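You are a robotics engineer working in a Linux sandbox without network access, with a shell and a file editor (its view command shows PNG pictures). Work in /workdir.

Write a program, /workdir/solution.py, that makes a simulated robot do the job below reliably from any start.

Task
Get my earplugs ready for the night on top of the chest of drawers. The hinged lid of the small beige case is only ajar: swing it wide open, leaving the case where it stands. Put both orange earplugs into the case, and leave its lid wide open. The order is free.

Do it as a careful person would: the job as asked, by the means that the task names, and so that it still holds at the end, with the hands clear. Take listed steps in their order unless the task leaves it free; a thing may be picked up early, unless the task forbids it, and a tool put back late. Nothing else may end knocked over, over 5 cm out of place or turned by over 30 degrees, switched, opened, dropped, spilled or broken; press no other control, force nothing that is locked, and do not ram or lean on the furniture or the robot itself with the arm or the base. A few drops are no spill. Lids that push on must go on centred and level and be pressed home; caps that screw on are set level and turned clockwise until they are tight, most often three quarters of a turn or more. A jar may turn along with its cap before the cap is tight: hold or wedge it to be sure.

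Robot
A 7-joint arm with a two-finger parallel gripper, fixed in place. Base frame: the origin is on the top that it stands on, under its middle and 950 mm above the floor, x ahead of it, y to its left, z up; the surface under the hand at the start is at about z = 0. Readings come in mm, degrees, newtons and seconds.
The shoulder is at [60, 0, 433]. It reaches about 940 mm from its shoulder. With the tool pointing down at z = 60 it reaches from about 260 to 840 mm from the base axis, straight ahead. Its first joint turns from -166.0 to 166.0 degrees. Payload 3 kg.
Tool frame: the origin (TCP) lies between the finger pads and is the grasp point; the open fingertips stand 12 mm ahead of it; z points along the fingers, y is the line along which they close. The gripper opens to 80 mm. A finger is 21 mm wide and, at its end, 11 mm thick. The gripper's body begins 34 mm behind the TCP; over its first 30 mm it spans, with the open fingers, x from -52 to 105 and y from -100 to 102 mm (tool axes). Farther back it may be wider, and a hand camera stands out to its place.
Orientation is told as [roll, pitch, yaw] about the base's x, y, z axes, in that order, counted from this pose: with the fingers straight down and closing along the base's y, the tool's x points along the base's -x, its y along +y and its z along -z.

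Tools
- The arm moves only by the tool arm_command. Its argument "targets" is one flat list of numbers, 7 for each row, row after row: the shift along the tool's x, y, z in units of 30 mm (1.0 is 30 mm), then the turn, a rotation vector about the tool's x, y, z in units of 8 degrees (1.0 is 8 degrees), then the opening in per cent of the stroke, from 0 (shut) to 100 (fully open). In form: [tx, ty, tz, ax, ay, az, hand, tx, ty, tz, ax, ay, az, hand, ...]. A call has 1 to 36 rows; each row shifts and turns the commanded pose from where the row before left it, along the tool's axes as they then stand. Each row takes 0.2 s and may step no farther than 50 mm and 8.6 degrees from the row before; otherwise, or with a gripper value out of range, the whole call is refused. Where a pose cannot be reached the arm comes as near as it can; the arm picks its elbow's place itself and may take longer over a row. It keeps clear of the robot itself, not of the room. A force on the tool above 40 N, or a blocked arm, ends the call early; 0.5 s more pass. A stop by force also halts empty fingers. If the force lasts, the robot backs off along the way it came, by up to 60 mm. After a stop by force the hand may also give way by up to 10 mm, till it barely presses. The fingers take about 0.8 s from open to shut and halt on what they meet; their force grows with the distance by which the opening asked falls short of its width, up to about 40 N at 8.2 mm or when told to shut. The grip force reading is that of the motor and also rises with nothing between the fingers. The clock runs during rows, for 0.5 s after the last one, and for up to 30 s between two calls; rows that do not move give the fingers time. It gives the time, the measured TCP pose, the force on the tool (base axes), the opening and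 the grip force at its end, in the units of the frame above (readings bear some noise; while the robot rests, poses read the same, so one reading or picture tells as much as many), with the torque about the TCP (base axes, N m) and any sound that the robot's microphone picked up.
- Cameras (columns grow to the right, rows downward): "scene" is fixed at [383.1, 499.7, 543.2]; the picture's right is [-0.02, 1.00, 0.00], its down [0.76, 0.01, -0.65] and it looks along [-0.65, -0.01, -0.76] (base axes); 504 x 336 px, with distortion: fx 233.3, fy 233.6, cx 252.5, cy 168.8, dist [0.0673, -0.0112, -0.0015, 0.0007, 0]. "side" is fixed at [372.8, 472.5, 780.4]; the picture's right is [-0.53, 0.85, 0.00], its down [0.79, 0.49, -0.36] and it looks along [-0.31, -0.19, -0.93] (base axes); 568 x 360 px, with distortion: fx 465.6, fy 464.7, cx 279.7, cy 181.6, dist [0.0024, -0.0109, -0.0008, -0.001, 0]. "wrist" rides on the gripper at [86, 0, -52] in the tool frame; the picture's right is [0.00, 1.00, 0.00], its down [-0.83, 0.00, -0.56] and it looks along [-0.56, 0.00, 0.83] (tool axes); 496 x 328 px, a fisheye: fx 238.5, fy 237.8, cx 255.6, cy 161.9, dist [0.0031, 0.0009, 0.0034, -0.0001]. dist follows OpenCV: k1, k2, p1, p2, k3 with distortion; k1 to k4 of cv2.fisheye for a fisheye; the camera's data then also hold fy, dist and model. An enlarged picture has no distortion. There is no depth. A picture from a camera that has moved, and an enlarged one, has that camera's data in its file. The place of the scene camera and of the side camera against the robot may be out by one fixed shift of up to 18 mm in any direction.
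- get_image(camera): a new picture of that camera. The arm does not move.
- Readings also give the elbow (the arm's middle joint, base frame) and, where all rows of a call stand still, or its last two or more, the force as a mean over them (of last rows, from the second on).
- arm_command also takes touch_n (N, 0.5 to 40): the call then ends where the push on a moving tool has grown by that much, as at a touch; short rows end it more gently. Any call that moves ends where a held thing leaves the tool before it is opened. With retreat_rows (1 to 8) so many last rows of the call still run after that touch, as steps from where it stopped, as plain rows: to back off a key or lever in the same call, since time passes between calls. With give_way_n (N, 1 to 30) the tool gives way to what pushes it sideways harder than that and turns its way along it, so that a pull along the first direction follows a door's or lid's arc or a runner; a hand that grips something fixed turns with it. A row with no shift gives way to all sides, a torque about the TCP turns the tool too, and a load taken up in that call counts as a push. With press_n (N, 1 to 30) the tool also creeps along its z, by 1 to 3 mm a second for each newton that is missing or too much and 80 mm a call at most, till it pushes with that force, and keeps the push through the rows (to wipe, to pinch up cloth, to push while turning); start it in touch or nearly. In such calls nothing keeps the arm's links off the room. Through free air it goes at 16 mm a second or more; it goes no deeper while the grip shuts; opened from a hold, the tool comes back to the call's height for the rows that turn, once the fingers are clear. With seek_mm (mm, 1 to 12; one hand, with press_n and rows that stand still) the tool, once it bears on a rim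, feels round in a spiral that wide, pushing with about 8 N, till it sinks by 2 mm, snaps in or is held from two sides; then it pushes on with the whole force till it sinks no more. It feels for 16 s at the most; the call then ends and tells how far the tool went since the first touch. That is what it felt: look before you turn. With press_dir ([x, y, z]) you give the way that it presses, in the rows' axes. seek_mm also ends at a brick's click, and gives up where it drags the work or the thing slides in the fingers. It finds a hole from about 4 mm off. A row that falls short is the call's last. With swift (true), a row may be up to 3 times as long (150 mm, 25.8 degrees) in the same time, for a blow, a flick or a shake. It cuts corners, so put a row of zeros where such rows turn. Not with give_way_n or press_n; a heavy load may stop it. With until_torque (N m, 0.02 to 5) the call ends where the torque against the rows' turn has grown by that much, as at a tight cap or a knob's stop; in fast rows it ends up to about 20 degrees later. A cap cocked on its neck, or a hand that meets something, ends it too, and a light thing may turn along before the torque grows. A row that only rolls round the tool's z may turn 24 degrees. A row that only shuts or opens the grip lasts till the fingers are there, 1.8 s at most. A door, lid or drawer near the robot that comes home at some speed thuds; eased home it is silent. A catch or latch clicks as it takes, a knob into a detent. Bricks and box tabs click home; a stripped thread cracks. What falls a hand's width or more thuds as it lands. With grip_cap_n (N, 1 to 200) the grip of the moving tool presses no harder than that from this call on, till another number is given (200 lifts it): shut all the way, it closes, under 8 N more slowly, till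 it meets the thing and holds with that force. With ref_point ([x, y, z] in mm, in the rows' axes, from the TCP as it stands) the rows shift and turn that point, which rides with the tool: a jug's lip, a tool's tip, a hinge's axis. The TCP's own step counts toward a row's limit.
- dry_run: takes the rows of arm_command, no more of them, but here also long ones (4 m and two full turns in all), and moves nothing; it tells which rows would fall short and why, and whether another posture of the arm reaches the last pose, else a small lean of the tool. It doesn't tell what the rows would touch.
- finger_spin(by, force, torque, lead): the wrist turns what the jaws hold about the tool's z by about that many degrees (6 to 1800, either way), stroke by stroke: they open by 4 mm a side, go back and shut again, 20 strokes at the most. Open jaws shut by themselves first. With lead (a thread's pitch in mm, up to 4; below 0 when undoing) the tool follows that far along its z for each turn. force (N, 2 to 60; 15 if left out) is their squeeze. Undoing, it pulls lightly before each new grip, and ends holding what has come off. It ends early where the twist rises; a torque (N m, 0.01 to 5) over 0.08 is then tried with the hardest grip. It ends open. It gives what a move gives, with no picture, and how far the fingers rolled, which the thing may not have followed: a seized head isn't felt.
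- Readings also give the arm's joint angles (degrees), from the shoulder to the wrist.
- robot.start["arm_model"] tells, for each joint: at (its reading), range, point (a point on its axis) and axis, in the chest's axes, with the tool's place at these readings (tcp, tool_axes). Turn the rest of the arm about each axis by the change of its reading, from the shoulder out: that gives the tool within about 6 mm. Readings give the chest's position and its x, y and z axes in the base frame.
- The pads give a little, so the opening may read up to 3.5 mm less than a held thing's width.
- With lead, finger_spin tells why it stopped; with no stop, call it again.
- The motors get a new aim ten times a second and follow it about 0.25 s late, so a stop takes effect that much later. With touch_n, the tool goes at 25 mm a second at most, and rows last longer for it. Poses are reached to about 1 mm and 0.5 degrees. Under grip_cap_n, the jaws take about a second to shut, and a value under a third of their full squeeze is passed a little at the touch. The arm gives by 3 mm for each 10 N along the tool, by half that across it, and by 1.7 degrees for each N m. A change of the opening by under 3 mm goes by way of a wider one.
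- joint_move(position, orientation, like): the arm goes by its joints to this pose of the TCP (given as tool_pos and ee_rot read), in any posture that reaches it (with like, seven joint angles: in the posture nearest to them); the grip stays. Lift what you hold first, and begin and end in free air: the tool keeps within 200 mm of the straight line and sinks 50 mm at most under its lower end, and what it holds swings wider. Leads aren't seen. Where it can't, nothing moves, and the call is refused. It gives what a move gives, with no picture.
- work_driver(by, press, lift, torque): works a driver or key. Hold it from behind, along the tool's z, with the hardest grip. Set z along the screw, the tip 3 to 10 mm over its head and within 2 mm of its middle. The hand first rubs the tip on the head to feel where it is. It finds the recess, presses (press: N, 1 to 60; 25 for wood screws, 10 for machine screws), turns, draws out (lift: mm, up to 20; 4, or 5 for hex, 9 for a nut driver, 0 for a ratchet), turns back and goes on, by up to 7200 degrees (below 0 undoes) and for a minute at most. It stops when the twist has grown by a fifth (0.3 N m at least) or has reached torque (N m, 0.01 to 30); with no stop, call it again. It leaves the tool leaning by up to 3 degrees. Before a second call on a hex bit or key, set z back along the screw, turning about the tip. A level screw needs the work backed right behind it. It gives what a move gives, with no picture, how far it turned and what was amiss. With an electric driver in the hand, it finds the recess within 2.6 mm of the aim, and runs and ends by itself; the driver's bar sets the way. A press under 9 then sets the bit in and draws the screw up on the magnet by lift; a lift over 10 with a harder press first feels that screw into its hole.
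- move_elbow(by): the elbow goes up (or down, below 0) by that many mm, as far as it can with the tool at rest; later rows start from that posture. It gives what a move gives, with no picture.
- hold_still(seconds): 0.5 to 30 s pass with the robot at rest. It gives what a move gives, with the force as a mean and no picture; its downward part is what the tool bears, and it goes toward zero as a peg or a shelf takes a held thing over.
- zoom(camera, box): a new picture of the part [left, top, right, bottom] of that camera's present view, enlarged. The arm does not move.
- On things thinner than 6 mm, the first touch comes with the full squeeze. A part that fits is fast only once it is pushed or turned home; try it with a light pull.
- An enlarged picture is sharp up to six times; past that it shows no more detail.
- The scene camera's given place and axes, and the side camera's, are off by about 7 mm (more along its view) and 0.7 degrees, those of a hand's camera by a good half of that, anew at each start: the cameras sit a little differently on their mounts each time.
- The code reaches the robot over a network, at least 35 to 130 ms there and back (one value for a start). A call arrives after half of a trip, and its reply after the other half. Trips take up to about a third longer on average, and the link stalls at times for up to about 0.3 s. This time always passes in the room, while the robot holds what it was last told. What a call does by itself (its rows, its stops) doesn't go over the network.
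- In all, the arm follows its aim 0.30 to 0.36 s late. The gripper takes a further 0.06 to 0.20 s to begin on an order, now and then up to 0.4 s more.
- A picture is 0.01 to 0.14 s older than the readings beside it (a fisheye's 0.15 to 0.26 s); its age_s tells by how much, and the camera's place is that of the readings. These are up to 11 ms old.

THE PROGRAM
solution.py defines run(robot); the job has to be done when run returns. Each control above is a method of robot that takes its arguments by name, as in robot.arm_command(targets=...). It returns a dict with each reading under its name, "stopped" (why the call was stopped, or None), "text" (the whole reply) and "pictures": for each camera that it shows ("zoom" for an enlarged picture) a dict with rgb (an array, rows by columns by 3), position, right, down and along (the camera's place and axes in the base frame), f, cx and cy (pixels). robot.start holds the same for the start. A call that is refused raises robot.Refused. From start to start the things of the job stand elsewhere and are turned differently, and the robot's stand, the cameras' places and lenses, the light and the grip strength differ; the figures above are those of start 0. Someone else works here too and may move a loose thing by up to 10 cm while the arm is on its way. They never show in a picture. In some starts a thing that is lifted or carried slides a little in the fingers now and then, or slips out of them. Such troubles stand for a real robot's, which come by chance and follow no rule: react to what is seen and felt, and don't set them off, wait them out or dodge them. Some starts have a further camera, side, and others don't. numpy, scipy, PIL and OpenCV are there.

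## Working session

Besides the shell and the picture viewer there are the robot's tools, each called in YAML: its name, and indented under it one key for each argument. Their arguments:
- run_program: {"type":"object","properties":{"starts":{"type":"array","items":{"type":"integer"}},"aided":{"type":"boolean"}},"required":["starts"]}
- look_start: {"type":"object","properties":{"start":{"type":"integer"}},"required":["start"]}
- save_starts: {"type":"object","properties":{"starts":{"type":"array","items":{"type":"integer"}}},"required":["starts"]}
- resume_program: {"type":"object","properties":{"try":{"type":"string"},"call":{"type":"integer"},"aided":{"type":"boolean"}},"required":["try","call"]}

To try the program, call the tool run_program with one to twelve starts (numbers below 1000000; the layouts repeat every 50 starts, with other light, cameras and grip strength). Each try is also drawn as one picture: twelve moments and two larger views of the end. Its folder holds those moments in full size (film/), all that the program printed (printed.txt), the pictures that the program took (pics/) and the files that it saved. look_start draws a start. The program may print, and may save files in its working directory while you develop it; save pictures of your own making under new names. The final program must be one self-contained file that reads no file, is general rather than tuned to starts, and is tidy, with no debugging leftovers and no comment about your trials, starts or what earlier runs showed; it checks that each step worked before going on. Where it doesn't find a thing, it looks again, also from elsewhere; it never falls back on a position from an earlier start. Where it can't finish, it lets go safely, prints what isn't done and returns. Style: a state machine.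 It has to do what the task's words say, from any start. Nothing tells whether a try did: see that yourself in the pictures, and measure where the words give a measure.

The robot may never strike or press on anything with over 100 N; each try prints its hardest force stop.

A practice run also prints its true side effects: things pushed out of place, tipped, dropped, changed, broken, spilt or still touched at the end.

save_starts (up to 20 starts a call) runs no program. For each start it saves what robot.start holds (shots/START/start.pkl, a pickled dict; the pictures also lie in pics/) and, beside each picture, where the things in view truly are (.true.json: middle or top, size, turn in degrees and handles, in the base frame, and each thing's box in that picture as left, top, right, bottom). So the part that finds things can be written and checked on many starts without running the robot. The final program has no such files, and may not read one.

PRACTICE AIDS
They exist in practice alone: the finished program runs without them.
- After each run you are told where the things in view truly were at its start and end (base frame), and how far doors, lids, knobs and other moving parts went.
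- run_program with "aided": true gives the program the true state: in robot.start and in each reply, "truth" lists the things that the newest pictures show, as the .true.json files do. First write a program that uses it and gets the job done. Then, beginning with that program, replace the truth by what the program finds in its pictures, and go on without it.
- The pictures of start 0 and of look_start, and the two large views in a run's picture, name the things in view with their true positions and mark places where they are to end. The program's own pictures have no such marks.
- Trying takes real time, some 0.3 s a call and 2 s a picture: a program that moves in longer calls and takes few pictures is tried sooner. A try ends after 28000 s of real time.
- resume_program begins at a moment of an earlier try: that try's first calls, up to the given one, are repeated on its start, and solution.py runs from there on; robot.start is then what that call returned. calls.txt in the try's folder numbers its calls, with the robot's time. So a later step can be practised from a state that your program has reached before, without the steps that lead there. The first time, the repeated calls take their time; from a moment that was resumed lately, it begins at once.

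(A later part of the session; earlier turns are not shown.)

```bash
cd /workdir; ls; wc -l src/*; cat src/00_head.py src/10_kin.py
```

```text
a.txt
ana_ik.py
b.txt
body.py
build.sh
colstat.py
dev.py
devbuild.sh
exp_head.py
kin0.py
lib0.py
mont.py
ortho.py
pics
runs
shots
show.py
solution.py
src
start0
t_cal.py
t_cal2.py
t_cal3.py
t_carry.py
t_case.py
t_chest.py
t_col.py
t_dbg.py
t_dbg2.py
t_dims.py
t_pinch.py
t_plan.py
t_push.py
t_scoop.py
t_search.py
tab.py
v
  156 src/00_head.py
  106 src/10_kin.py
  142 src/20_cam.py
   97 src/22_calib.py
  145 src/24_case.py
   65 src/26_plug.py
   61 src/28_search.py
  182 src/40_plan.py
   19 src/42_views.py
  126 src/44_lid.py
   49 src/46_carry.py
   64 src/50_arm.py
   55 src/60_sight.py
  275 src/70_job.py
 1542 total
"""Open the earplug case on the chest of drawers and put both earplugs into it.

The job is a state machine (class Job). It rests on three parts:
  Sight    finds the chest, the wall, the case and the plugs, and calibrates the wrist camera;
  Planner  chooses hand poses and arm postures that keep clear of the wall and the things;
  Arm      drives the robot along the planned poses.
Lengths are in mm, angles in radians unless they pass through rad().
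"""
from dataclasses import dataclass, replace
from itertools import combinations, product

import cv2
import numpy as np
from scipy.optimize import least_squares
from scipy.spatial.transform import Rotation

rad = np.radians
UP = np.array([0.0, 0.0, 1.0])
DOWN_POSE = np.diag([-1.0, 1.0, -1.0])   # tool axes at roll = pitch = yaw = 0
TIP = 12.0                               # fingertips ahead of the TCP
STROKE = 80.0
REACH = 780.0                            # from the base axis, with the fingers down
CAMERA_PLACE = np.array([86.0, 0.0, -52.0])
CAMERA_TILT = rad(34)                    # of its view from the fingers' direction

CHEST_LENGTH, CHEST_DEPTH = 790.0, 450.0
WALL_GAP = 10.0                          # between the chest's back edge and the wall

# The case's frame: x along the hinge, y toward the hinge, z up from the top it stands on.
TRAY = np.array([26.2, 20.4, 15.3])      # half length, half width, height
CAVITY = np.array([20.6, 15.3])          # half length, half width
HINGE = np.array([0.0, 21.0, 15.0])
TRAY_BOX = np.array([[0, 0, TRAY[2] / 2], [*TRAY[:2], TRAY[2] / 2]])      # boxes are (centre, half size)
LID_BOX = np.array([[0, -21.1, 3.5], [26.8, 20.7, 3.0]])                  # from the hinge, turning with the lid
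TAB_BOX = np.array([[0, -42.5, -2.0], [6.0, 1.0, 5.5]])                   # the latch at the lid's free edge
LID_STOP = rad(115)
PLUG_LENGTH, PLUG_RADIUS = 24.0, 4.0
SPOT = 0.4                               # spacing of the grids on which plugs are measured
HOVER = 58.0                             # above a pick or a drop, for the last look


class Trouble(Exception):
    """A step cannot be done; the message says why."""


# ---------------------------------------------------------------- geometry

def turn(axis, angle):
    return Rotation.from_rotvec(np.asarray(axis, float) * np.asarray(angle)[..., None]).as_matrix()


def heading(angle):
    return np.stack([np.cos(angle), np.sin(angle), np.zeros_like(angle)], -1)


def wrap(angle):
    return (angle + np.pi) % (2 * np.pi) - np.pi


def norm(v):
    return np.linalg.norm(v, axis=-1)


def tool_axes(yaw, lean=0.0, toward=0.0):
    """Fingers down at this yaw, then the wrist leant by `lean` toward the bearing `toward`."""
    return turn(heading(toward + np.pi / 2), lean) @ turn(UP, yaw) @ DOWN_POSE


def grid(*axes):
    return np.stack(np.meshgrid(*axes, indexing="ij"), -1).reshape(-1, len(axes)).astype(float)


def in_batches(function, count, size=500):
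    """Call a function on runs of indices and join the arrays that it gives."""
    parts = [function(k) for k in np.array_split(np.arange(count), 1 + count // size)]
    return [np.concatenate(arrays) for arrays in zip(*parts)]


def box_distance(points, centre, half, radius=0.0):
    """Signed distance from points to a box with rounded edges."""
    d = np.abs(points - centre) - half + radius
    return norm(np.maximum(d, 0)) + np.minimum(d.max(-1), 0) - radius


@dataclass
class Pose:
    """The TCP and the tool's axes, or arrays of them: paths, and batches of paths."""
    p: np.ndarray
    R: np.ndarray

    @classmethod
    def of(cls, reading):
        R = Rotation.from_euler("xyz", reading["ee_rot"], degrees=True).as_matrix() @ DOWN_POSE
        return cls(np.array(reading["tool_pos"], float), R)

    def __getitem__(self, index):
        return Pose(self.p[index], self.R[index])

    def __len__(self):
        return len(self.p)

    def moved(self, shift):
        return Pose(self.p + shift, self.R)

    def backed(self, distance):
        return self.moved(-distance * self.R[:, 2])

    def gap_to(self, other):
        return norm(other.p - self.p), Rotation.from_matrix(self.R.T @ other.R).magnitude()

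    def steps_to(self, other, step, angle):
        """Evenly spaced poses up to and including `other`."""
        rotvec = Rotation.from_matrix(self.R.T @ other.R).as_rotvec()
        count = max(1, int(np.ceil(max(norm(other.p - self.p) / step, norm(rotvec) / angle))))
        return [Pose(self.p + (other.p - self.p) * k / count, self.R @ turn(rotvec, k / count))
                for k in range(1, count + 1)]


def stack(poses):
    return Pose(np.array([pose.p for pose in poses]), np.array([pose.R for pose in poses]))


def shifted_paths(R, places):
    """A batch of paths along which each hand keeps its orientation."""
    return Pose(np.stack(places, 1), np.repeat(R[:, None], len(places), 1))


def subdivide(start, way, step, angle):
    poses = [start]
    for pose in way:
        poses += poses[-1].steps_to(pose, step, angle)
    return poses[1:]


@dataclass
class Chest:
    """The chest's top: the middle of its back edge and the bearing from there into the wall."""
    back: np.ndarray
    bearing: float

    @property
    def height(self):
        return self.back[2]

    def point(self, along, out, up=0.0):
        """The point `along` the back edge from its middle and `out` from the wall's side."""
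        along, out = np.asarray(along, float)[..., None], np.asarray(out, float)[..., None]
        return self.back + along * heading(self.bearing - np.pi / 2) - out * heading(self.bearing) + up * UP

    def along(self, points):
        return (points - self.back) @ heading(self.bearing - np.pi / 2)

    def out(self, points):
        return (self.back - points) @ heading(self.bearing)


# ---------------------------------------------------------------- the robot's shape

# Boxes around the hand, in the tool frame: (centre, half size).
HAND_BOXES = np.array([
    [[0, 1, -49], [21, 103, 15]],        # body, lower part
    [[0, 1, -95], [28, 103, 33]],        # body, upper part
    [[-38, 0, -78], [15, 25, 28]],       # block opposite the camera
    [[88, 0, -65], [20, 16, 25]],        # camera
    [[48, 0, -90], [28, 8, 20]],         # camera stalk
    [[48, 48, -138], [33, 33, 30]],      # grip on the last link
    [[0, 0, -185], [48, 48, 110]],       # wrist
], float)
HAND_ROUNDING = np.array([4, 6, 0, 0, 0, 20, 46], float)
# Boxes around one finger; y counts outward from the pad.
FINGER_BOXES = np.array([
    [[0, 5.5, 8], [10.5, 5.5, 4]],
    [[0, 6.5, -1], [10.5, 6.5, 5]],
    [[0, 10, -10], [10.5, 10, 4]],
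    [[0, 13.5, -24], [10.5, 13.5, 10]],
], float)
# Balls around the links: joint, shift along an axis (index, mm) twice, radius.
LINK_BALLS = np.array([
    (2, 2, -110, 2, 0, 68), (2, 2, -20, 2, 0, 68), (3, 3, 55, 3, 0, 72), (3, 3, -55, 3, 0, 72),
    (4, 4, -290, 5, 0, 66), (4, 4, -200, 5, 25, 66), (4, 4, -110, 5, 75, 52), (4, 4, 0, 5, 80, 60),
    (4, 4, 0, 5, 0, 62), (6, 6, -155, 6, 0, 54), (6, 6, -90, 6, 0, 54),
])
STAND = np.array([[-17, 45, 50], [188, 175, 50]], float)
POSTS = np.array([[60, 0, 85, 480], [-150, 168, 50, 1100]], float)   # x, y, radius, top
CORNERS = grid([-1, 1], [-1, 1], [-1, 1])


def finger_boxes(opening):
    left = FINGER_BOXES.copy()
    left[:, 0, 1] += opening / 2
    right = left.copy()
    right[:, 0, 1] *= -1
    return np.concatenate([left, right])


def corners_of(boxes):
    return (boxes[:, None, 0] + boxes[:, None, 1] * CORNERS).reshape(-1, 3)


def surface_dots(box, spacing):
    unit = grid(*(np.linspace(-1, 1, 1 + int(np.ceil(2 * half / spacing))) for half in box[1]))
    return box[0] + box[1] * unit[np.abs(unit).max(1) > 0.999]


class Kinematics:
    """The arm's joints. Every method takes a batch of postures (rows of seven angles)."""

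    def __init__(self, start):
        model, origin = start["arm_model"], np.array(start["chest position"])
        self.zero = rad(model["at"])
        self.low, self.high = rad(model["range"]).T
        self.points = np.array(model["point"]) + origin
        self.axes = np.array(model["axis"]) / norm(np.array(model["axis"]))[:, None]
        self.skews = np.cross(np.eye(3), self.axes[:, None])
        self.tcp = np.array(model["tcp"]) + origin
        self.tool = Rotation.from_matrix(np.array(model["tool_axes"]).T).as_matrix()

    def forward(self, q):
        """The TCP, the tool's axes, and a point and the axis of each joint."""
        R, t = np.tile(np.eye(3), (len(q), 1, 1)), np.zeros((len(q), 3))
        points, axes = [], []
        for point, axis, skew, angle in zip(self.points, self.axes, self.skews, (q - self.zero).T):
            points.append(R @ point + t)
            axes.append(R @ axis)
            angle = angle[:, None, None]
            R = R @ (np.eye(3) + np.sin(angle) * skew + (1 - np.cos(angle)) * (skew @ skew))
            t = points[-1] - R @ point
        return R @ self.tcp + t, R @ self.tool, np.stack(points, 1), np.stack(axes, 1)

    def tool_poses(self, q):
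        return Pose(*self.forward(q)[:2])

    def solve(self, q, poses, rounds):
        """Go from q to the poses by the least joint motion, as the arm does. Gives q and the miss."""
        for k in range(rounds + 1):
            tcp, tool, points, axes = self.forward(q)
            miss = np.hstack([(poses.p - tcp) / 1000, Rotation.from_matrix(poses.R @ tool.transpose(0, 2, 1)).as_rotvec()])
            if k == rounds:
                return q, 1000 * norm(miss[:, :3]) + 200 * norm(miss[:, 3:])
            Jt = np.concatenate([np.cross(axes, tcp[:, None] - points) / 1000, axes], 2)
            dq = (Jt @ np.linalg.solve(Jt.transpose(0, 2, 1) @ Jt + 1e-4 * np.eye(6), miss[..., None]))[..., 0]
            q = np.clip(q + dq / np.maximum(1, np.abs(dq).max(1, keepdims=True) / 0.35), self.low, self.high)

    def joint_room(self, q):
        return np.minimum(q - self.low, self.high - q).min(1)

    def link_balls(self, q):
        _, _, points, axes = self.forward(q)
        joint, a, da, b, db, radius = LINK_BALLS.T
        return points[:, joint] + axes[:, a] * da[:, None] + axes[:, b] * db[:, None], radius

    def outline_balls(self, q):
        """Balls that cover the whole robot in one posture, to mask it in pictures."""
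        tcp, tool, points, _ = self.forward(q[None])
        links, radii = self.link_balls(q[None])
        hand = tcp + np.vstack([grid([0], [-70, 0, 70], [-15, -80]), [[85, 0, -65]]]) @ tool[0].T
        trunk = np.vstack([points[0, 0] + grid([0], [0], [-300, -200, -100, 0]), (points[0, 0] + points[0, 2]) / 2])
        stand = STAND[0] + grid([-130, 0, 130], [-120, 0, 120], [35])
        return (np.vstack([links[0], hand, trunk, stand]),
                np.concatenate([radii, [45] * len(hand), [95] * len(trunk), [70] * len(stand)]))
```

```bash
cd /workdir; cat src/70_job.py src/50_arm.py
```

```text
# ---------------------------------------------------------------- the job

class Job:
    """The state machine. Each state is a method that checks what it did and returns the next state."""

    STATIONS = ((400, 0, 10), (360, -50, 20), (330, 60, 34), (330, 130, 15))      # distance, bearing, slant
    ALLOWED = {"survey": 4, "search": 8, "inspect": 30, "open_lid": 7, "choose_plug": 16, "pick": 12, "drop": 14}
    WIDE_OPEN = rad(104)

    def __init__(self, robot):
        self.arm = Arm(robot)
        self.sight = Sight(robot, self.arm)
        self.planner = Planner(Kinematics(robot.start))
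        self.visits = dict.fromkeys(self.ALLOWED, 0)
        self.shots = []             # wide views of the top that have not been searched yet
        self.case = None
        self.case_shot = None
        self.inside = NO_DOTS       # points on the plugs in the tray
        self.count = 0              # of those plugs
        self.spots = []             # where loose plugs were seen
        self.clutter = NO_DOTS
        self.plug = None            # the loose plug to take next
        self.held = None            # the plug in the hand, in the tool's frame
        self.way_down = None        # by which it was picked

    def run(self):
        state = self.find_chest
        try:
            while state:
                name = state.__name__
                if name in self.visits:
                    self.visits[name] += 1
                    if self.visits[name] > self.ALLOWED[name]:
                        raise Trouble(f"the step '{name}' keeps failing")
                state = state()
            print("Done: both earplugs lie in the case and its lid is wide open.")
        except (Trouble, self.arm.robot.Refused) as trouble:
            self.give_up(trouble)

    # ------------------------------------------------------------ helpers

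    @property
    def chest(self):
        return self.planner.chest

    @property
    def lid_open(self):
        return self.case is not None and self.case.lid > self.WIDE_OPEN

    def free_side(self):
        """+1 or -1: the way along the wall from the robot to the free part of the top."""
        return -np.sign(self.chest.along(self.planner.kin.points[0]))

    def middle(self, out=235):
        """The middle of the part of the top that the arm reaches."""
        return self.chest.point(self.chest.along(self.planner.kin.points[0]) + 440 * self.free_side(), out)

    def things(self, but=None):
        """Points on the clutter and on the loose plugs, except for a plug at `but`."""
        spots = [spot for spot in self.spots if but is None or norm(spot - but) > 12]
        return np.vstack([self.clutter, *(spot + grid([-8, 0, 8], [-8, 0, 8], [3]) for spot in spots)])

    def travel(self, plan):
        """Bring the hand to the start of the plan. True if it is there and can go on along the plan."""
        if plan is None:
            return False
        arm, planner = self.arm, self.planner
        for goal in planner.route(arm.joints, plan.posture, arm.opening, self.case) or []:
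            start = arm.joints
            pieces = int(np.ceil(np.abs(goal - start).max() / rad(70) + 1e-6))
            postures = np.linspace(start, goal, pieces + 1)[1:]
            if not all(arm.swing(planner.kin.tool_poses(q[None])[0], q) for q in postures):
                break
        else:
            if arm.aim.gap_to(plan.path[0])[0] < 3 and planner.can_follow(arm.joints, plan.path):
                return True
        planner.barred.append(plan.posture)
        return False

    def visit(self, target, distance, bearing, slant, shown=None):
        """Point the camera at the target; the case is kept from hiding the points `shown`."""
        return any(self.travel(plan_view(self.planner, self.arm.joints, self.arm.opening, target, distance, bearing, slant,
                                         self.case, target[None] if shown is None else shown)) for _ in range(3))

    def tour(self, twist):
        """Wide views of the top from several sides."""
        side = self.free_side()
        return [self.sight.wide() for distance, bearing, slant in self.STATIONS
                if self.visit(self.middle(), distance, self.chest.bearing + side * rad(bearing + twist - 90), rad(slant))]

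    def back_out(self, plan):
        """After a stop on a plan, go back the way the hand came to the plan's start."""
        passed = norm(plan.path.p - self.arm.pose.p).argmin()
        self.arm.go([plan.path[k] for k in range(max(passed - 1, 0), -1, -1)], step=10)

    # ------------------------------------------------------------ states

    def find_chest(self):
        """Place the top and the wall roughly from the first pictures, so that the arm may move."""
        views, masks = self.sight.start_views(self.planner.kin)
        hand = self.arm.pose.p
        indoors = np.vstack([corners_of(STAND[None]), hand, views[0].position])
        self.planner.chest, _ = fit_chest(views, masks, np.arange(max(-30, hand[2] - 400), hand[2] - 120, 25), indoors)
        if self.chest is None:
            raise Trouble("the chest of drawers is not in sight")
        self.planner.doubt = 60
        return self.survey

    def survey(self):
        """Measure the top's height, the wall's place and the camera's mount from several views."""
        self.shots += self.tour(25 * (self.visits["survey"] - 1))
        pictures, masks = [view.picture for view, _ in self.shots[-6:]], [mask for _, mask in self.shots[-6:]]
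        if len(pictures) < 3:
            return self.survey
        mount, height, agreeing = calibrate(pictures, masks, self.middle(), np.zeros(6))
        views = [View(picture, mount) for picture in pictures]
        chest, contrast = refine_chest(views, masks, Chest(np.array([*self.middle(0)[:2], height]), self.chest.bearing))
        if agreeing < 300 or contrast < 0.2:
            return self.survey
        self.planner.chest, self.planner.doubt = replace(chest, back=chest.point(chest.along(self.chest.back), 0)), 0
        self.sight.mount, self.shots = mount, list(zip(views, masks))
        return self.search

    def search(self):
        """Find the case, the loose plugs and the clutter in wide views, each time from other sides."""
        shots, self.shots = self.shots or self.tour(37 * self.visits["search"]), []
        if len(shots) < 2:
            return self.search
        views, masks = zip(*shots)
        case = find_case(views, masks, self.chest)
        if case is None:
            return self.search
        self.case = case
        self.spots = [spot for spot in plug_spots(views, masks, self.chest) if case.distance(spot) > 0]
        clutter = clutter_dots(views, masks, self.chest)
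        self.clutter = clutter[case.distance(clutter) > 25]
        return self.inspect

    def inspect(self):
        """Look closely at the case, its lid and what is in it, and decide what is left to do."""
        case, side = self.case, (-1) ** self.visits["inspect"]
        shown = case.place + grid([-15, 0, 15], [-18, -8, 4], [8]) @ case.axes.T
        slant = rad(28 if case.lid < rad(70) else 12)
        if not self.visit(case.place + 15 * UP, 190, case.yaw + rad(90 + 35 * side), slant, shown):
            return self.inspect
        self.case_shot = self.sight.close(case.place + 20 * UP, 68)
        found = refit_case([self.case_shot], case, rad(np.arange(10, 116, 15)))
        if found is None:
            return self.search
        self.case, self.inside = found, in_tray(*self.case_shot, found)
        self.count = int(np.digitize(len(self.inside) * SPOT ** 2, [40, 200]))
        if not self.lid_open:
            return self.open_lid
        return self.withdraw if self.count == 2 else self.choose_plug

    def open_lid(self):
        """Slip a fingertip under the lid and swing it to its stop."""
        arm, case = self.arm, self.case
        plan = plan_lid(self.planner, arm.joints, case, self.things())
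        if not self.travel(plan):
            return self.inspect
        arm.grip(plan.opening)
        shot = self.sight.close(case.place + 15 * UP, 55)
        found = refit_case([shot], case, [case.lid])
        if found is None or found.shift_from(case) > 7:
            return self.inspect
        self.case = refit_case([self.case_shot, shot], case, [case.lid]) or case
        twist = turn(UP, self.case.yaw - case.yaw)
        plan.path = Pose(self.case.place + (plan.path.p - case.place) @ twist.T, twist @ plan.path.R)
        way = [plan.path[k] for k in range(len(plan.path))]
        if not (arm.go(way[:2], step=5, touch_n=5) and arm.go(way[2:3], step=4, touch_n=4)):
            self.back_out(plan)
            return self.inspect
        if arm.go(way[3:-2], step=3, touch_n=5):
            arm.go(way[-2:], step=8)
        else:
            self.back_out(plan)
        self.case.lid = LID_STOP
        return self.inspect

    def choose_plug(self):
        """Look closely at the next orange spot, to see whether it is a plug and how it lies."""
        if not self.spots:
            return self.search
        spot = self.spots.pop(0)
        offset = spot - self.planner.kin.points[0]
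        if not self.visit(spot, 190, np.arctan2(offset[1], offset[0]) + np.pi, rad(12)):
            return self.choose_plug
        shot = self.sight.close(spot, 55)
        loose = [plug for plug in plugs_around(*shot, spot, 45) if plug.length > 12 and self.case.distance(plug.place) > 0]
        if not loose:
            return self.choose_plug
        self.plug = loose[0]
        return self.pick

    def pick(self):
        """Lower the fingertips to the top on either side of the plug, pinch it gently and lift it."""
        arm, plug = self.arm, self.plug
        plan = plan_pick(self.planner, arm.joints, plug, np.vstack([self.things(but=plug.place), self.case.dots()]))
        if not self.travel(plan):
            self.spots.append(plug.place)
            return self.choose_plug
        arm.grip(plan.opening)
        found = plugs_around(*self.sight.close(plug.place, 45), plug.place, 40)
        if not found or norm(found[0].place - plug.place) > 5 or abs(np.sin(found[0].yaw - plug.yaw)) > 0.2:
            self.spots[:0] = [near.place for near in found[:1]]
            return self.choose_plug
        plan.path = plan.path.moved(found[0].place - plug.place)
        low = plan.path[-1]
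        if not arm.go([plan.path[0], low.moved(4 * UP)], step=5, touch_n=4):
            self.back_out(plan)
            self.spots.insert(0, plug.place)
            return self.choose_plug
        arm.go([low.moved(-4 * UP)], step=0.7, touch_n=2.5)
        arm.go([Pose(np.array([*low.p[:2], arm.pose.p[2] + 0.8]), low.R)])
        arm.grip(0, wait=6, grip_cap_n=10)
        self.way_down = [plan.path[0], arm.aim.moved(1.5 * UP)]
        arm.go([plan.path[0]], step=10)
        return self.check_hold

    def check_hold(self):
        """See how the plug lies between the fingers. If it is not there, look for it again."""
        self.held = self.look_at_hand()[1]
        if self.held:
            return self.drop
        self.arm.grip(26)
        self.spots.insert(0, self.plug.place)
        return self.inspect

    def look_at_hand(self, also=None):
        """A close view of the fingertips and of the point `also`, and the plug that the fingers hold or None."""
        tips = self.arm.pose.backed(4 - TIP).p
        shot = self.sight.close(tips, 30) if also is None else self.sight.close(0.65 * tips + 0.35 * also, 62)
        width = self.arm.reading["opening"]
        return shot, plug_in_hand(shot[0], self.arm.pose, width) if width > 1.2 else None

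    def drop(self):
        """Carry the plug to just over the tray and let it go."""
        arm, case = self.arm, self.case
        plan = plan_drop(self.planner, arm.joints, case, self.held, arm.reading["opening"], self.inside)
        if not self.travel(plan):
            return self.check_hold
        shot, held = self.look_at_hand(also=case.place)
        if held is None:
            return self.check_hold
        found = refit_case([shot], case, [case.lid])
        if found is None or found.shift_from(case) > 6:
            return self.inspect
        slide, self.held = plan.path.R[0] @ (held.place - self.held.place), held
        if norm(slide) > 4:
            return self.drop
        plan.path = plan.path.moved((found.place - case.place - slide) * [1, 1, 0])
        if not arm.go([plan.path[0], plan.path[-1]], step=5, touch_n=3):
            self.back_out(plan)
            return self.check_hold
        arm.grip(plan.opening, wait=4)
        self.held = None
        arm.go([plan.path[0]], step=10)
        return self.inspect

    def withdraw(self):
        """Take the hand well away from the case."""
        self.visit(self.middle(), 400, self.chest.bearing - self.free_side() * np.pi / 2, rad(10))
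        return None

    def give_up(self, trouble):
        """Put down what the hand holds, clear the hand and say what is not done."""
        left = [] if self.lid_open else ["the lid is not wide open"]
        if self.count < 2:
            left.append(f"only {self.count} of the 2 earplugs were seen in the case")
        print(f"Stopped because {trouble}. Not done: {'; '.join(left) or 'the last check'}.")


def run(robot):
    Job(robot).run()
# ---------------------------------------------------------------- driving the arm

class Arm:
    """Sends poses to the robot and keeps track of the commanded pose."""

    def __init__(self, robot):
        self.robot = robot
        self.reading = robot.start
        self.aim = Pose.of(robot.start)
        self.opening = STROKE

    @property
    def pose(self):
        return Pose.of(self.reading)

    @property
    def joints(self):
        return rad(self.reading["joint angles"])

    def note(self, reading, aim):
        """Keep the reading. True if the arm got to its aim."""
        self.reading = reading
        shift, angle = aim.gap_to(self.pose)
        arrived = not reading["stopped"] and shift < 5 and angle < rad(3)
        self.aim = aim if arrived else self.pose
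        return arrived

    def go(self, way, step=25.0, angle=rad(6), settle=2, **options):
        """Go along straight lines through the poses. True if the last one was reached."""
        poses = subdivide(self.aim, way, step, angle)
        poses += [poses[-1]] * settle
        while poses:
            chunk, poses = poses[:36], poses[36:]
            targets = []
            for a, b in zip([self.aim] + chunk, chunk):
                targets += [*((b.p - a.p) @ a.R / 30), *(Rotation.from_matrix(a.R.T @ b.R).as_rotvec() / rad(8)),
                            100 * self.opening / STROKE]
            reading = self.robot.arm_command(targets=[float(v) for v in targets], **options)
            if poses and not reading["stopped"]:
                self.reading, self.aim = reading, chunk[-1]
            elif not self.note(reading, chunk[-1]):
                return False
        return True

    def grip(self, opening, wait=2, **options):
        """Set the fingers. Gives the opening that they reach."""
        self.opening = opening
        self.go([self.aim], settle=wait, **options)
        return self.reading["opening"]

    def swing(self, pose, posture):
        """Move by the joints to this pose, in this posture. True if it was reached."""
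        angles = Rotation.from_matrix(pose.R @ DOWN_POSE).as_euler("xyz", degrees=True)
        try:
            reading = self.robot.joint_move(position=pose.p.tolist(), orientation=angles.tolist(),
                                            like=np.degrees(posture).tolist())
        except self.robot.Refused:
            return False
        return self.note(reading, pose)

    def rest(self, seconds=0.5):
        self.reading = self.robot.hold_still(seconds=seconds)
```

```bash
cd /workdir; cat src/40_plan.py src/44_lid.py src/46_carry.py
```

```text
# ---------------------------------------------------------------- planning

HAND_DOTS = np.vstack([corners_of(HAND_BOXES[:6]), grid([-22, 22], np.arange(-75, 76, 25), [-34, -110]),
                       grid([0], [-50, 0, 50], [TIP])])
NO_DOTS = np.zeros((0, 3))


def whole_hand(opening):
    return np.concatenate([HAND_BOXES, finger_boxes(opening)])


def clearance(poses, boxes, dots):
    """The least distance from boxes that ride on the tool to these points, at each pose."""
    low, high = poses.p.reshape(-1, 3).min(0), poses.p.reshape(-1, 3).max(0)
    dots = dots[box_distance(dots, (low + high) / 2, (high - low) / 2) < 170]
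    local = ((dots - poses.p[..., None, :]) @ poses.R).astype(np.float32)
    return np.min([box_distance(local, *box).min(-1, initial=170) for box in boxes.astype(np.float32)], 0)


@dataclass
class Plan:
    path: Pose
    posture: np.ndarray     # at the path's first pose
    opening: float
    cost: float
    pinch: float = 0.0      # the width that the fingers close on, if they do

    def way(self, start=None, stop=None):
        return [self.path[k] for k in range(len(self.path))[start:stop]]


class Planner:
    """Judges poses, paths and postures by their room: the mm left to the nearest obstacle."""

    def __init__(self, kinematics):
        self.kin = kinematics
        self.chest = None
        self.doubt = 0.0      # how far off the wall and the top may be
        self.barred = []      # postures that the arm failed to reach

    def stand_room(self, points):
        room = box_distance(points, *STAND)
        for x, y, radius, top in POSTS:
            room = np.minimum(room, np.maximum(norm(points[..., :2] - [x, y]) - radius, points[..., 2] - top))
        return room

    def hand_room(self, poses, opening):
        """Room between the hand and the wall, the top (the fingers may touch it) and the robot's stand."""
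        def extent(direction, boxes, rounding):
            local = direction @ poses.R
            return (local @ boxes[:, 0].T + np.abs(local) @ (boxes[:, 1] - rounding[:, None]).T + rounding).max(-1)

        fingers, inward = finger_boxes(opening), heading(self.chest.bearing)
        to_wall = np.maximum(extent(inward, HAND_BOXES, HAND_ROUNDING), extent(inward, fingers, np.zeros(len(fingers))))
        wall = self.chest.out(poses.p) + WALL_GAP - to_wall
        top = poses.p[..., 2] - self.chest.height - extent(-UP, HAND_BOXES, HAND_ROUNDING)
        stand = self.stand_room(poses.p[..., None, :] + HAND_DOTS @ np.swapaxes(poses.R, -1, -2)).min(-1) - 12
        return np.minimum(np.minimum(wall, top) - self.doubt, stand)

    def link_room(self, q):
        balls, radii = self.kin.link_balls(q)
        room = np.minimum(self.chest.out(balls) + WALL_GAP, balls[..., 2] - self.chest.height - 30) - self.doubt
        room[:, 6:] = np.minimum(room[:, 6:], self.stand_room(balls[:, 6:]))
        return (room - radii).min(1) - 8

    def postures(self, poses, now):
        """Several postures for each pose, with the elbow swung and the forearm twisted: (poses, kinds, 7)."""
        swings, twists = rad(np.vstack([grid([-75, -45, -20, 0, 20, 45, 75], [0]), grid([-30, 0, 30], [-130, 130])])).T
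        seeds = np.tile(rad([0, 20, 0, 125, 0, 40, 0]), (len(poses), len(swings) + 1, 1))
        offset = poses.p - self.kin.points[0]
        seeds[:, 1:, 0] = np.arctan2(offset[:, 1], offset[:, 0])[:, None] + swings
        seeds[:, 1:, 2], seeds[:, 1:, 4] = -swings, twists
        seeds[:, 0] = now
        q, poses = seeds.reshape(-1, 7), poses[np.repeat(np.arange(len(poses)), len(swings) + 1)]
        middle = (self.kin.low[6] + self.kin.high[6]) / 2
        for rounds in (6, 14):
            local = np.einsum("nij,ni->nj", self.kin.tool_poses(q).R, poses.R[:, :, 0])
            q[:, 6] = middle + wrap(q[:, 6] + np.arctan2(local[:, 1], local[:, 0]) - middle)
            q, _ = self.kin.solve(q, poses, rounds)
        return q.reshape(seeds.shape)

    def follow(self, q, paths):
        """Run postures (n, 7) along paths (n, steps). Gives the last postures, the room, and the strain."""
        room, strain = np.full(len(q), np.inf), np.zeros(len(q))
        for k in range(paths.p.shape[1]):
            after, miss = self.kin.solve(q, paths[:, k], 3)
            room = np.minimum(room, np.where(miss < 1.5, self.link_room(after), -np.inf))
            swing = np.abs(after - q).max(1)
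            strain = np.maximum(strain, 12 * ramp(self.kin.joint_room(after), rad(15), 0) ** 2 + 20 * ramp(swing, 0.3, 0.7))
            room[self.kin.joint_room(after) < rad(2)] = -np.inf
            q = after
        return q, room, strain

    def can_follow(self, now, path):
        _, room, strain = self.follow(now[None], path[None])
        return room[0] > 0 and strain[0] < 25

    def choose(self, paths, costs, now, opening, obstacles=(), need=6.0):
        """The best plan among these paths, or None. Obstacles are (boxes on the tool, points to keep them off)."""
        hand = self.hand_room(paths, opening).min(1)
        costs = np.where(hand >= need, costs + 20 * ramp(hand, need + 16, need) ** 2, np.inf)
        order, best, tried = np.argsort(costs)[:np.isfinite(costs).sum()], None, 0
        for picks in np.split(order, np.arange(50, len(order), 50)) if len(order) else []:
            if best and (costs[picks[0]] + 4 > best.cost or tried > 250):
                break
            for boxes, dots in obstacles:
                gap = clearance(paths[picks], boxes, dots).min(1) if len(picks) else np.zeros(0)
                costs[picks] += 25 * ramp(gap, 9, 2) ** 2
                picks = picks[gap > 2]
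            if not len(picks):
                continue
            tried += len(picks)
            q = self.postures(paths[picks, 0], now)
            picks, q = np.repeat(picks, q.shape[1]), q.reshape(-1, 7)
            _, room, strain = self.follow(q, paths[picks])
            total = (costs[picks] + strain + 25 * ramp(room, need + 50, need) ** 2
                     + 5 * np.abs(q[:, 2]) + 1.5 * np.abs(q[:, 4]) + 1.5 * norm(q - now)
                     + sum(60 * ramp(norm(q - barred), 1, 0) for barred in self.barred))
            total[room < need] = np.inf
            if total.min() < (best.cost if best else np.inf):
                best = Plan(paths[picks[total.argmin()]], q[total.argmin()], opening, total.min())
        return best

    def swing_room(self, a, b, opening, case):
        """Room along straight moves of the joints from postures a to postures b, on the way only."""
        a, b = np.broadcast_arrays(np.atleast_2d(a), np.atleast_2d(b))
        share = np.linspace(0, 1, 17)
        q = (a[:, None] + (b - a)[:, None] * share[:, None]).reshape(-1, 7)
        poses = self.kin.tool_poses(q)
        dots = poses.p[:, None] + HAND_DOTS @ poses.R.transpose(0, 2, 1)
        above = dots[..., 2] - self.chest.height - self.doubt
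        if case is not None:
            above = np.minimum(above, np.maximum(above - 35, norm(dots[..., :2] - case.place[:2]) - 40))
        room = np.min([self.hand_room(poses, opening), self.link_room(q), above.min(1) - 25], 0).reshape(len(a), -1)
        # The ends are given; between them ask for more room the farther the path has come from both.
        ends = room[:, :1] * (1 - share) + room[:, -1:] * share
        return (room - np.minimum(ends - 4, 20))[:, 1:-1].min(1)

    def raised(self, q, opening, case):
        """The posture with the hand higher and farther from the wall, if it can go straight there; else q."""
        for up, out in ((80, 50), (80, 0), (40, 20)):
            pose = self.kin.tool_poses(q[None]).moved(up * UP - out * heading(self.chest.bearing))
            higher, miss = self.kin.solve(q[None], pose, 8)
            if miss[0] < 2 and self.link_room(higher)[0] > 0 and self.swing_room(q, higher, opening, case)[0] >= 0:
                return higher[0]
        return q

    def route(self, now, goal, opening, case):
        """Postures that lead to the goal by straight moves of the joints, or None."""
        if self.swing_room(now, goal, opening, case)[0] >= 0:
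            return [goal]
        first, last = self.raised(now, opening, case), self.raised(goal, opening, case)
        between = self.detour(first, last, opening, case)
        return None if between is None else [first, *between, last, goal]

    def detour(self, now, goal, opening, case):
        """Up to two postures high over the top by which the arm can swing from one posture to the other, or None."""
        if self.swing_room(now, goal, opening, case)[0] >= 0:
            return []
        ends = self.chest.along(self.kin.tool_poses(np.array([now, goal])).p)
        spots = [self.chest.point(along, out, up + self.doubt) for along, out, up in product(ends, (180, 260, 340), (170, 280))]
        poses = stack([Pose(spot, tool_axes(yaw)) for spot in spots for yaw in rad(np.arange(0, 360, 45))])
        vias = self.postures(poses, (now + goal) / 2).reshape(-1, 7)
        room = np.minimum(self.link_room(vias), self.hand_room(self.kin.tool_poses(vias), opening))
        vias = vias[(room > 20) & (self.kin.joint_room(vias) > 0.1)]
        if not len(vias):
            return None
        leave, arrive = self.swing_room(now, vias, opening, case) >= 0, self.swing_room(vias, goal, opening, case) >= 0
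        if (leave & arrive).any():
            both = vias[leave & arrive]
            return [both[(norm(both - now) + norm(both - goal)).argmin()]]
        for first in sorted(vias[leave], key=lambda q: norm(q - now))[:20 * arrive.any()]:
            seconds = vias[arrive][self.swing_room(first, vias[arrive], opening, case) >= 0]
            if len(seconds):
                return [first, seconds[(norm(seconds - first) + norm(seconds - goal)).argmin()]]
        return None


def cheapest(plans):
    return min(filter(None, plans), key=lambda plan: plan.cost, default=None)


# ---------------------------------------------------------------- swinging the lid
# A plan for the lid has two poses of approach, the stroke, and two poses of retreat.

def plan_pinch(planner, now, case, things):
    """A stroke in which the hand pinches the lid across its width and turns with it as far as there is room; or None."""
    width, left = 2 * LID_BOX[1, 0], LID_STOP - rad(1) - case.lid
    spans = [left / parts for parts in (1, 1.4, 2, 3, 5) if parts == 1 or left / parts > rad(12)]
    flip, lean, radius, span = grid([-np.pi / 2, np.pi / 2], rad(np.arange(-70, 61, 7)), [34, 26], spans).T
    R = case.axes @ tool_axes(flip, lean, np.pi / 2)
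    tcp = case.hinge + (LID_BOX[0] * UP - np.outer(radius, [0, 1, 0])) @ case.lid_axes.T - 4 * R[:, :, 2]

    # Turning about a line just behind the hinge eases the case up rather than pressing on it.
    pivot = case.hinge + case.axes[:, 1]
    shares, backs = np.array([[0, 0, *np.linspace(0, 1, 9), 1, 1], [45, 20, *np.zeros(9), 20, 45]])
    swings = turn(-case.axes[:, 0], np.outer(span, shares).ravel()).reshape(len(span), -1, 3, 3)
    R = swings @ R[:, None]
    paths = Pose(pivot + (swings @ (tcp - pivot)[:, None, :, None])[..., 0] - backs[:, None] * R[..., 2], R)

    steepest = np.maximum(np.abs(lean), np.abs(lean + span))
    costs = 0.3 * (34 - radius) + 9 * (left / span - 1) + 8 * (span < left) + 12 * ramp(steepest, rad(35), rad(75))
    hand, tray = whole_hand(width + 14), case.place + surface_dots(TRAY_BOX, 4) @ case.axes.T
    plan = planner.choose(paths, costs, now, width + 14, [(hand, things), (hand, tray), (finger_boxes(width), tray)], need=5)
    return plan and replace(plan, pinch=width)


@dataclass
class Pushes:
    """A batch of ways to hold a fingertip under the lid: the hand's axes, the tip on the tool, its place along the lid."""
    R: np.ndarray
    tip: np.ndarray
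    x: np.ndarray
    dots: np.ndarray        # on the working fingers, in the tool frame

    RADIUS = 35.0           # of the tip from the hinge

    @classmethod
    def every(cls, case, fingers):
        toward, lean, roll = grid(rad(np.arange(-120, 121, 10)), rad([15, 30, 38, 45, 52]), rad(np.arange(0, 360, 15))).T
        toward = toward + case.yaw - np.pi / 2
        R = tool_axes(toward + roll, lean, toward)
        corners = corners_of(fingers)
        corners = corners[corners[:, 2] > TIP - 1]
        lead = np.exp((R[:, :, 2] + 1.2 * UP)[:, None] @ R @ corners.T / 2)[:, 0]
        kind, x = grid(np.arange(len(R)), np.arange(-20, 21, 4)).T
        kind, tips = kind.astype(int), lead @ corners / lead.sum(1, keepdims=True)
        return cls(R[kind], tips[kind], x, np.vstack([surface_dots(box, 3 if box[0, 2] > -5 else 8) for box in fingers]))

    def __getitem__(self, index):
        return Pushes(self.R[index], self.tip[index], self.x[index], self.dots)

    def touch(self, case, dx=0.0, dy=0.0):
        """How far under the lid the shifted tips must stay for the fingers just to touch it, and where along it they touch."""
        def batch(k):
            offsets = (self.dots - self.tip[k, None]) @ (self.R[k].transpose(0, 2, 1) @ case.lid_axes)
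            x, y, z = np.moveaxis(offsets, -1, 0).astype(np.float32, order="C")
            x += self.x[k, None] + dx
            y += dy - self.RADIUS
            reach = np.max([z - 4 * np.maximum(np.maximum(np.abs(x) - wide, np.abs(y - middle) - deep) + 0.7, 0) - level + thick
                            for (_, middle, level), (wide, deep, thick) in (LID_BOX.tolist(), TAB_BOX.tolist())], 0)
            weights = np.exp(1.5 * (reach - reach.max(1, keepdims=True)))
            return reach.max(1), (weights * x).sum(1) / weights.sum(1)
        return in_batches(batch, len(self.R))

    def tcps(self, case, depth):
        """The TCPs that put the tips this far under the lid."""
        spots = np.column_stack(np.broadcast_arrays(self.x, -self.RADIUS, -depth))
        return case.hinge + spots @ case.lid_axes.T - (self.R @ self.tip[..., None])[..., 0]

    def slopes(self, case):
        """How steeply the lid would slip off the fingers; 0 where they push squarely."""
        depth, *around = (self.touch(case, *shift)[0] for shift in ((0, 0), (-2.5, 0), (2.5, 0), (0, -2.5), (0, 2.5)))
        return norm(np.abs(np.array(around) - depth).reshape(2, 2, -1).max(1).T) / 2.5

    def gaps(self, case, tcp):
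        """The distance between the working fingers and the case."""
        return in_batches(lambda k: [case.distance(tcp[k, None] + self.dots @ self.R[k].transpose(0, 2, 1)).min(1)], len(tcp))[0]


def plan_push(planner, now, case, things, opening, working, offset_limit):
    """A short stroke in which the `working` fingers slip under the lid and push it within this much of its middle; or None."""
    end = LID_STOP if case.lid > LID_STOP - rad(34) else case.lid + rad(26)
    stages = [replace(case, lid=angle) for angle in np.linspace(case.lid, end, 4)]
    fingers = finger_boxes(opening).reshape(2, -1, 2, 3)
    pushes = Pushes.every(case, np.vstack(fingers[working]))
    for stage in stages[::3]:
        pushes = pushes[planner.hand_room(Pose(pushes.tcps(stage, 4), pushes.R), opening) > 4]
    pushes = pushes[np.abs(pushes.touch(stages[2])[1]) < offset_limit]

    # The fingers come in along the lid, a little below it, and must touch nothing on the way.
    normal = case.lid_axes[:, 2]
    entry = pushes.tcps(case, pushes.touch(case)[0] + 4)
    outward = (pushes.R[:, :, 2] @ normal)[:, None] * normal - pushes.R[:, :, 2]
    outward /= norm(outward)[:, None] + 1e-9
    gap = np.full(len(entry), np.inf)
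    for back in (0, 6, 14, 24):
        gap = np.minimum(gap, pushes.gaps(case, entry + back * outward))
        pushes, entry, outward, gap = (part[gap > 2] for part in (pushes, entry, outward, gap))
    if not len(gap):
        return None

    # Off its middle, a push slides and turns the light case once the lid is past about 50 degrees.
    depths, offsets = np.moveaxis([pushes.touch(stage) for stage in stages], 1, 0)
    risk = np.interp([stage.lid for stage in stages], rad([45, 62]), [0.3, 3])
    slopes = np.array([pushes.slopes(stage) for stage in stages])
    costs = 20 * (slopes ** 2).mean(0) + 10 * slopes.max(0) ** 2 + 12 * ramp(gap, 3.8, 2) + (risk * np.abs(offsets.T)).max(1)
    costs[slopes.max(0) > 1.5] = np.inf

    places = [pushes.tcps(stage, depth) for stage, depth in zip(stages, depths)]
    outside, free, away = entry + 24 * outward, places[-1] - 9 * stages[-1].lid_axes[:, 2], 35 * UP - 15 * pushes.R[:, :, 2]
    paths = shifted_paths(pushes.R, [outside + away, outside, entry, *places, free, free + away])
    idle = np.vstack([HAND_BOXES, *(fingers[k] for k in (0, 1) if k not in working)])
    swept = np.vstack([stage.dots()[::2] for stage in stages[::3]])
    return planner.choose(paths, costs, now, opening, [(whole_hand(opening), things), (idle, swept)], need=5)


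def plan_lid(planner, now, case, things):
    """The next stroke on the lid: a pinch, or where the wall leaves no good room for that, a push."""
    plans = [plan_pinch(planner, now, case, things)]
    for good_enough, offset_limit in ((70, 5), (45, 30)):
        if cheapest(plans) and cheapest(plans).cost < good_enough:
            break
        plans += [plan_push(planner, now, case, things, opening, working, offset_limit)
                  for opening, working in ((20, [0, 1]), (0, [0, 1]), (STROKE, [0]), (STROKE, [1]))]
    return cheapest(plans)


# ---------------------------------------------------------------- carrying a plug

def lowest_tip(R, opening):
    """How far below the TCP the fingers reach, for each orientation."""
    return -(R[..., 2, :] @ corners_of(finger_boxes(opening)).T).min(-1)


def plan_pick(planner, now, plug, things):
    """A descent that brings the open fingertips down to either side of the plug, or None."""
    plans = []
    for opening, across, skews, extra in ((26, 0, (-30, -15, 0, 15, 30), 0), (16, 0, (0,), 15), (36, 90, (-12, 0, 12), 30)):
        flip, skew, lean, off = grid([0, np.pi], rad(skews), rad([-28, -14, 0, 14, 28]), [-6, 0, 6] if across else [-3, 0, 3]).T
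        yaw = plug.yaw + rad(across) + flip + skew
        R = tool_axes(yaw, lean, yaw)
        low = plug.place + off[:, None] * heading(yaw) - (TIP - PLUG_RADIUS) * R[:, :, 2]
        low[:, 2] = plug.place[2] - PLUG_RADIUS + lowest_tip(R, opening)
        costs = extra + 35 * np.abs(skew) + 60 * np.abs(lean) + 2 * np.abs(off)
        paths = shifted_paths(R, [low + up * UP for up in (HOVER, 30, 12, 0)])
        plans.append(planner.choose(paths, costs, now, opening, [(whole_hand(opening), things)], need=4))
        if plans[-1] and plans[-1].cost < 40:
            break
    return cheapest(plans)


def plan_drop(planner, now, case, held, width, inside):
    """A descent that brings the held plug (in the tool's frame) just over a free part of the tray, or None."""
    opening = width + 9
    yaw, lean, toward = np.vstack([grid(rad(np.arange(0, 360, 15)), [0], [0]),
                                   grid(rad(np.arange(0, 360, 15)), rad([12, 24, 36]), rad(np.arange(0, 360, 45)))]).T
    R = tool_axes(case.yaw + yaw, lean, case.yaw + toward)
    kind, spot = np.indices((len(R), 25)).reshape(2, -1)
    spots, R, lean = grid(np.linspace(-9, 9, 5), np.linspace(-6, 6, 5), [0])[spot], R[kind], lean[kind]
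    axes = R @ heading(held.yaw) @ case.axes
    line = spots[:, None] + np.linspace(-0.5, 0.5, 5)[:, None] * axes[:, None] * PLUG_LENGTH
    spare = -box_distance(line[..., :2], 0, CAVITY, 3).max(1)
    sides = -box_distance((spots[:, None] + [[-0.3], [0.3]] * axes[:, None] * PLUG_LENGTH)[..., :2], 0, CAVITY).max(1) - PLUG_RADIUS
    costs = 40 * ramp(spare, 7, 0) ** 2 + 30 * ramp(sides, 5, 0) ** 2 + 30 * lean
    if len(inside):
        costs += 45 * ramp(norm(line[:, :, None, :2] - case.to_tray(inside)[:, :2]).min(-1), 7, 0).mean(1)
    else:       # to one side, leaving the other plug a place that the lid does not hinder
        costs += 10 * ramp(np.abs(np.cross(spots, axes)[:, 2]), 7, 0) + 8 * ramp(spots[:, 1], 0, -6)
    low = case.place + spots @ case.axes.T - R @ held.place
    under = PLUG_RADIUS + np.abs(axes[:, 2]) * PLUG_LENGTH / 2 - (R @ held.place)[:, 2]
    low[:, 2] = case.place[2] + TRAY[2] + 2.5 + np.maximum(lowest_tip(R, opening), under)
    good = (spare > 1) & (sides > 0)
    paths = shifted_paths(R, [low + up * UP for up in (HOVER, 35, 16, 0)])[good]
    return planner.choose(paths, costs[good], now, opening, [(whole_hand(opening), case.lid_dots())], need=4)
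```

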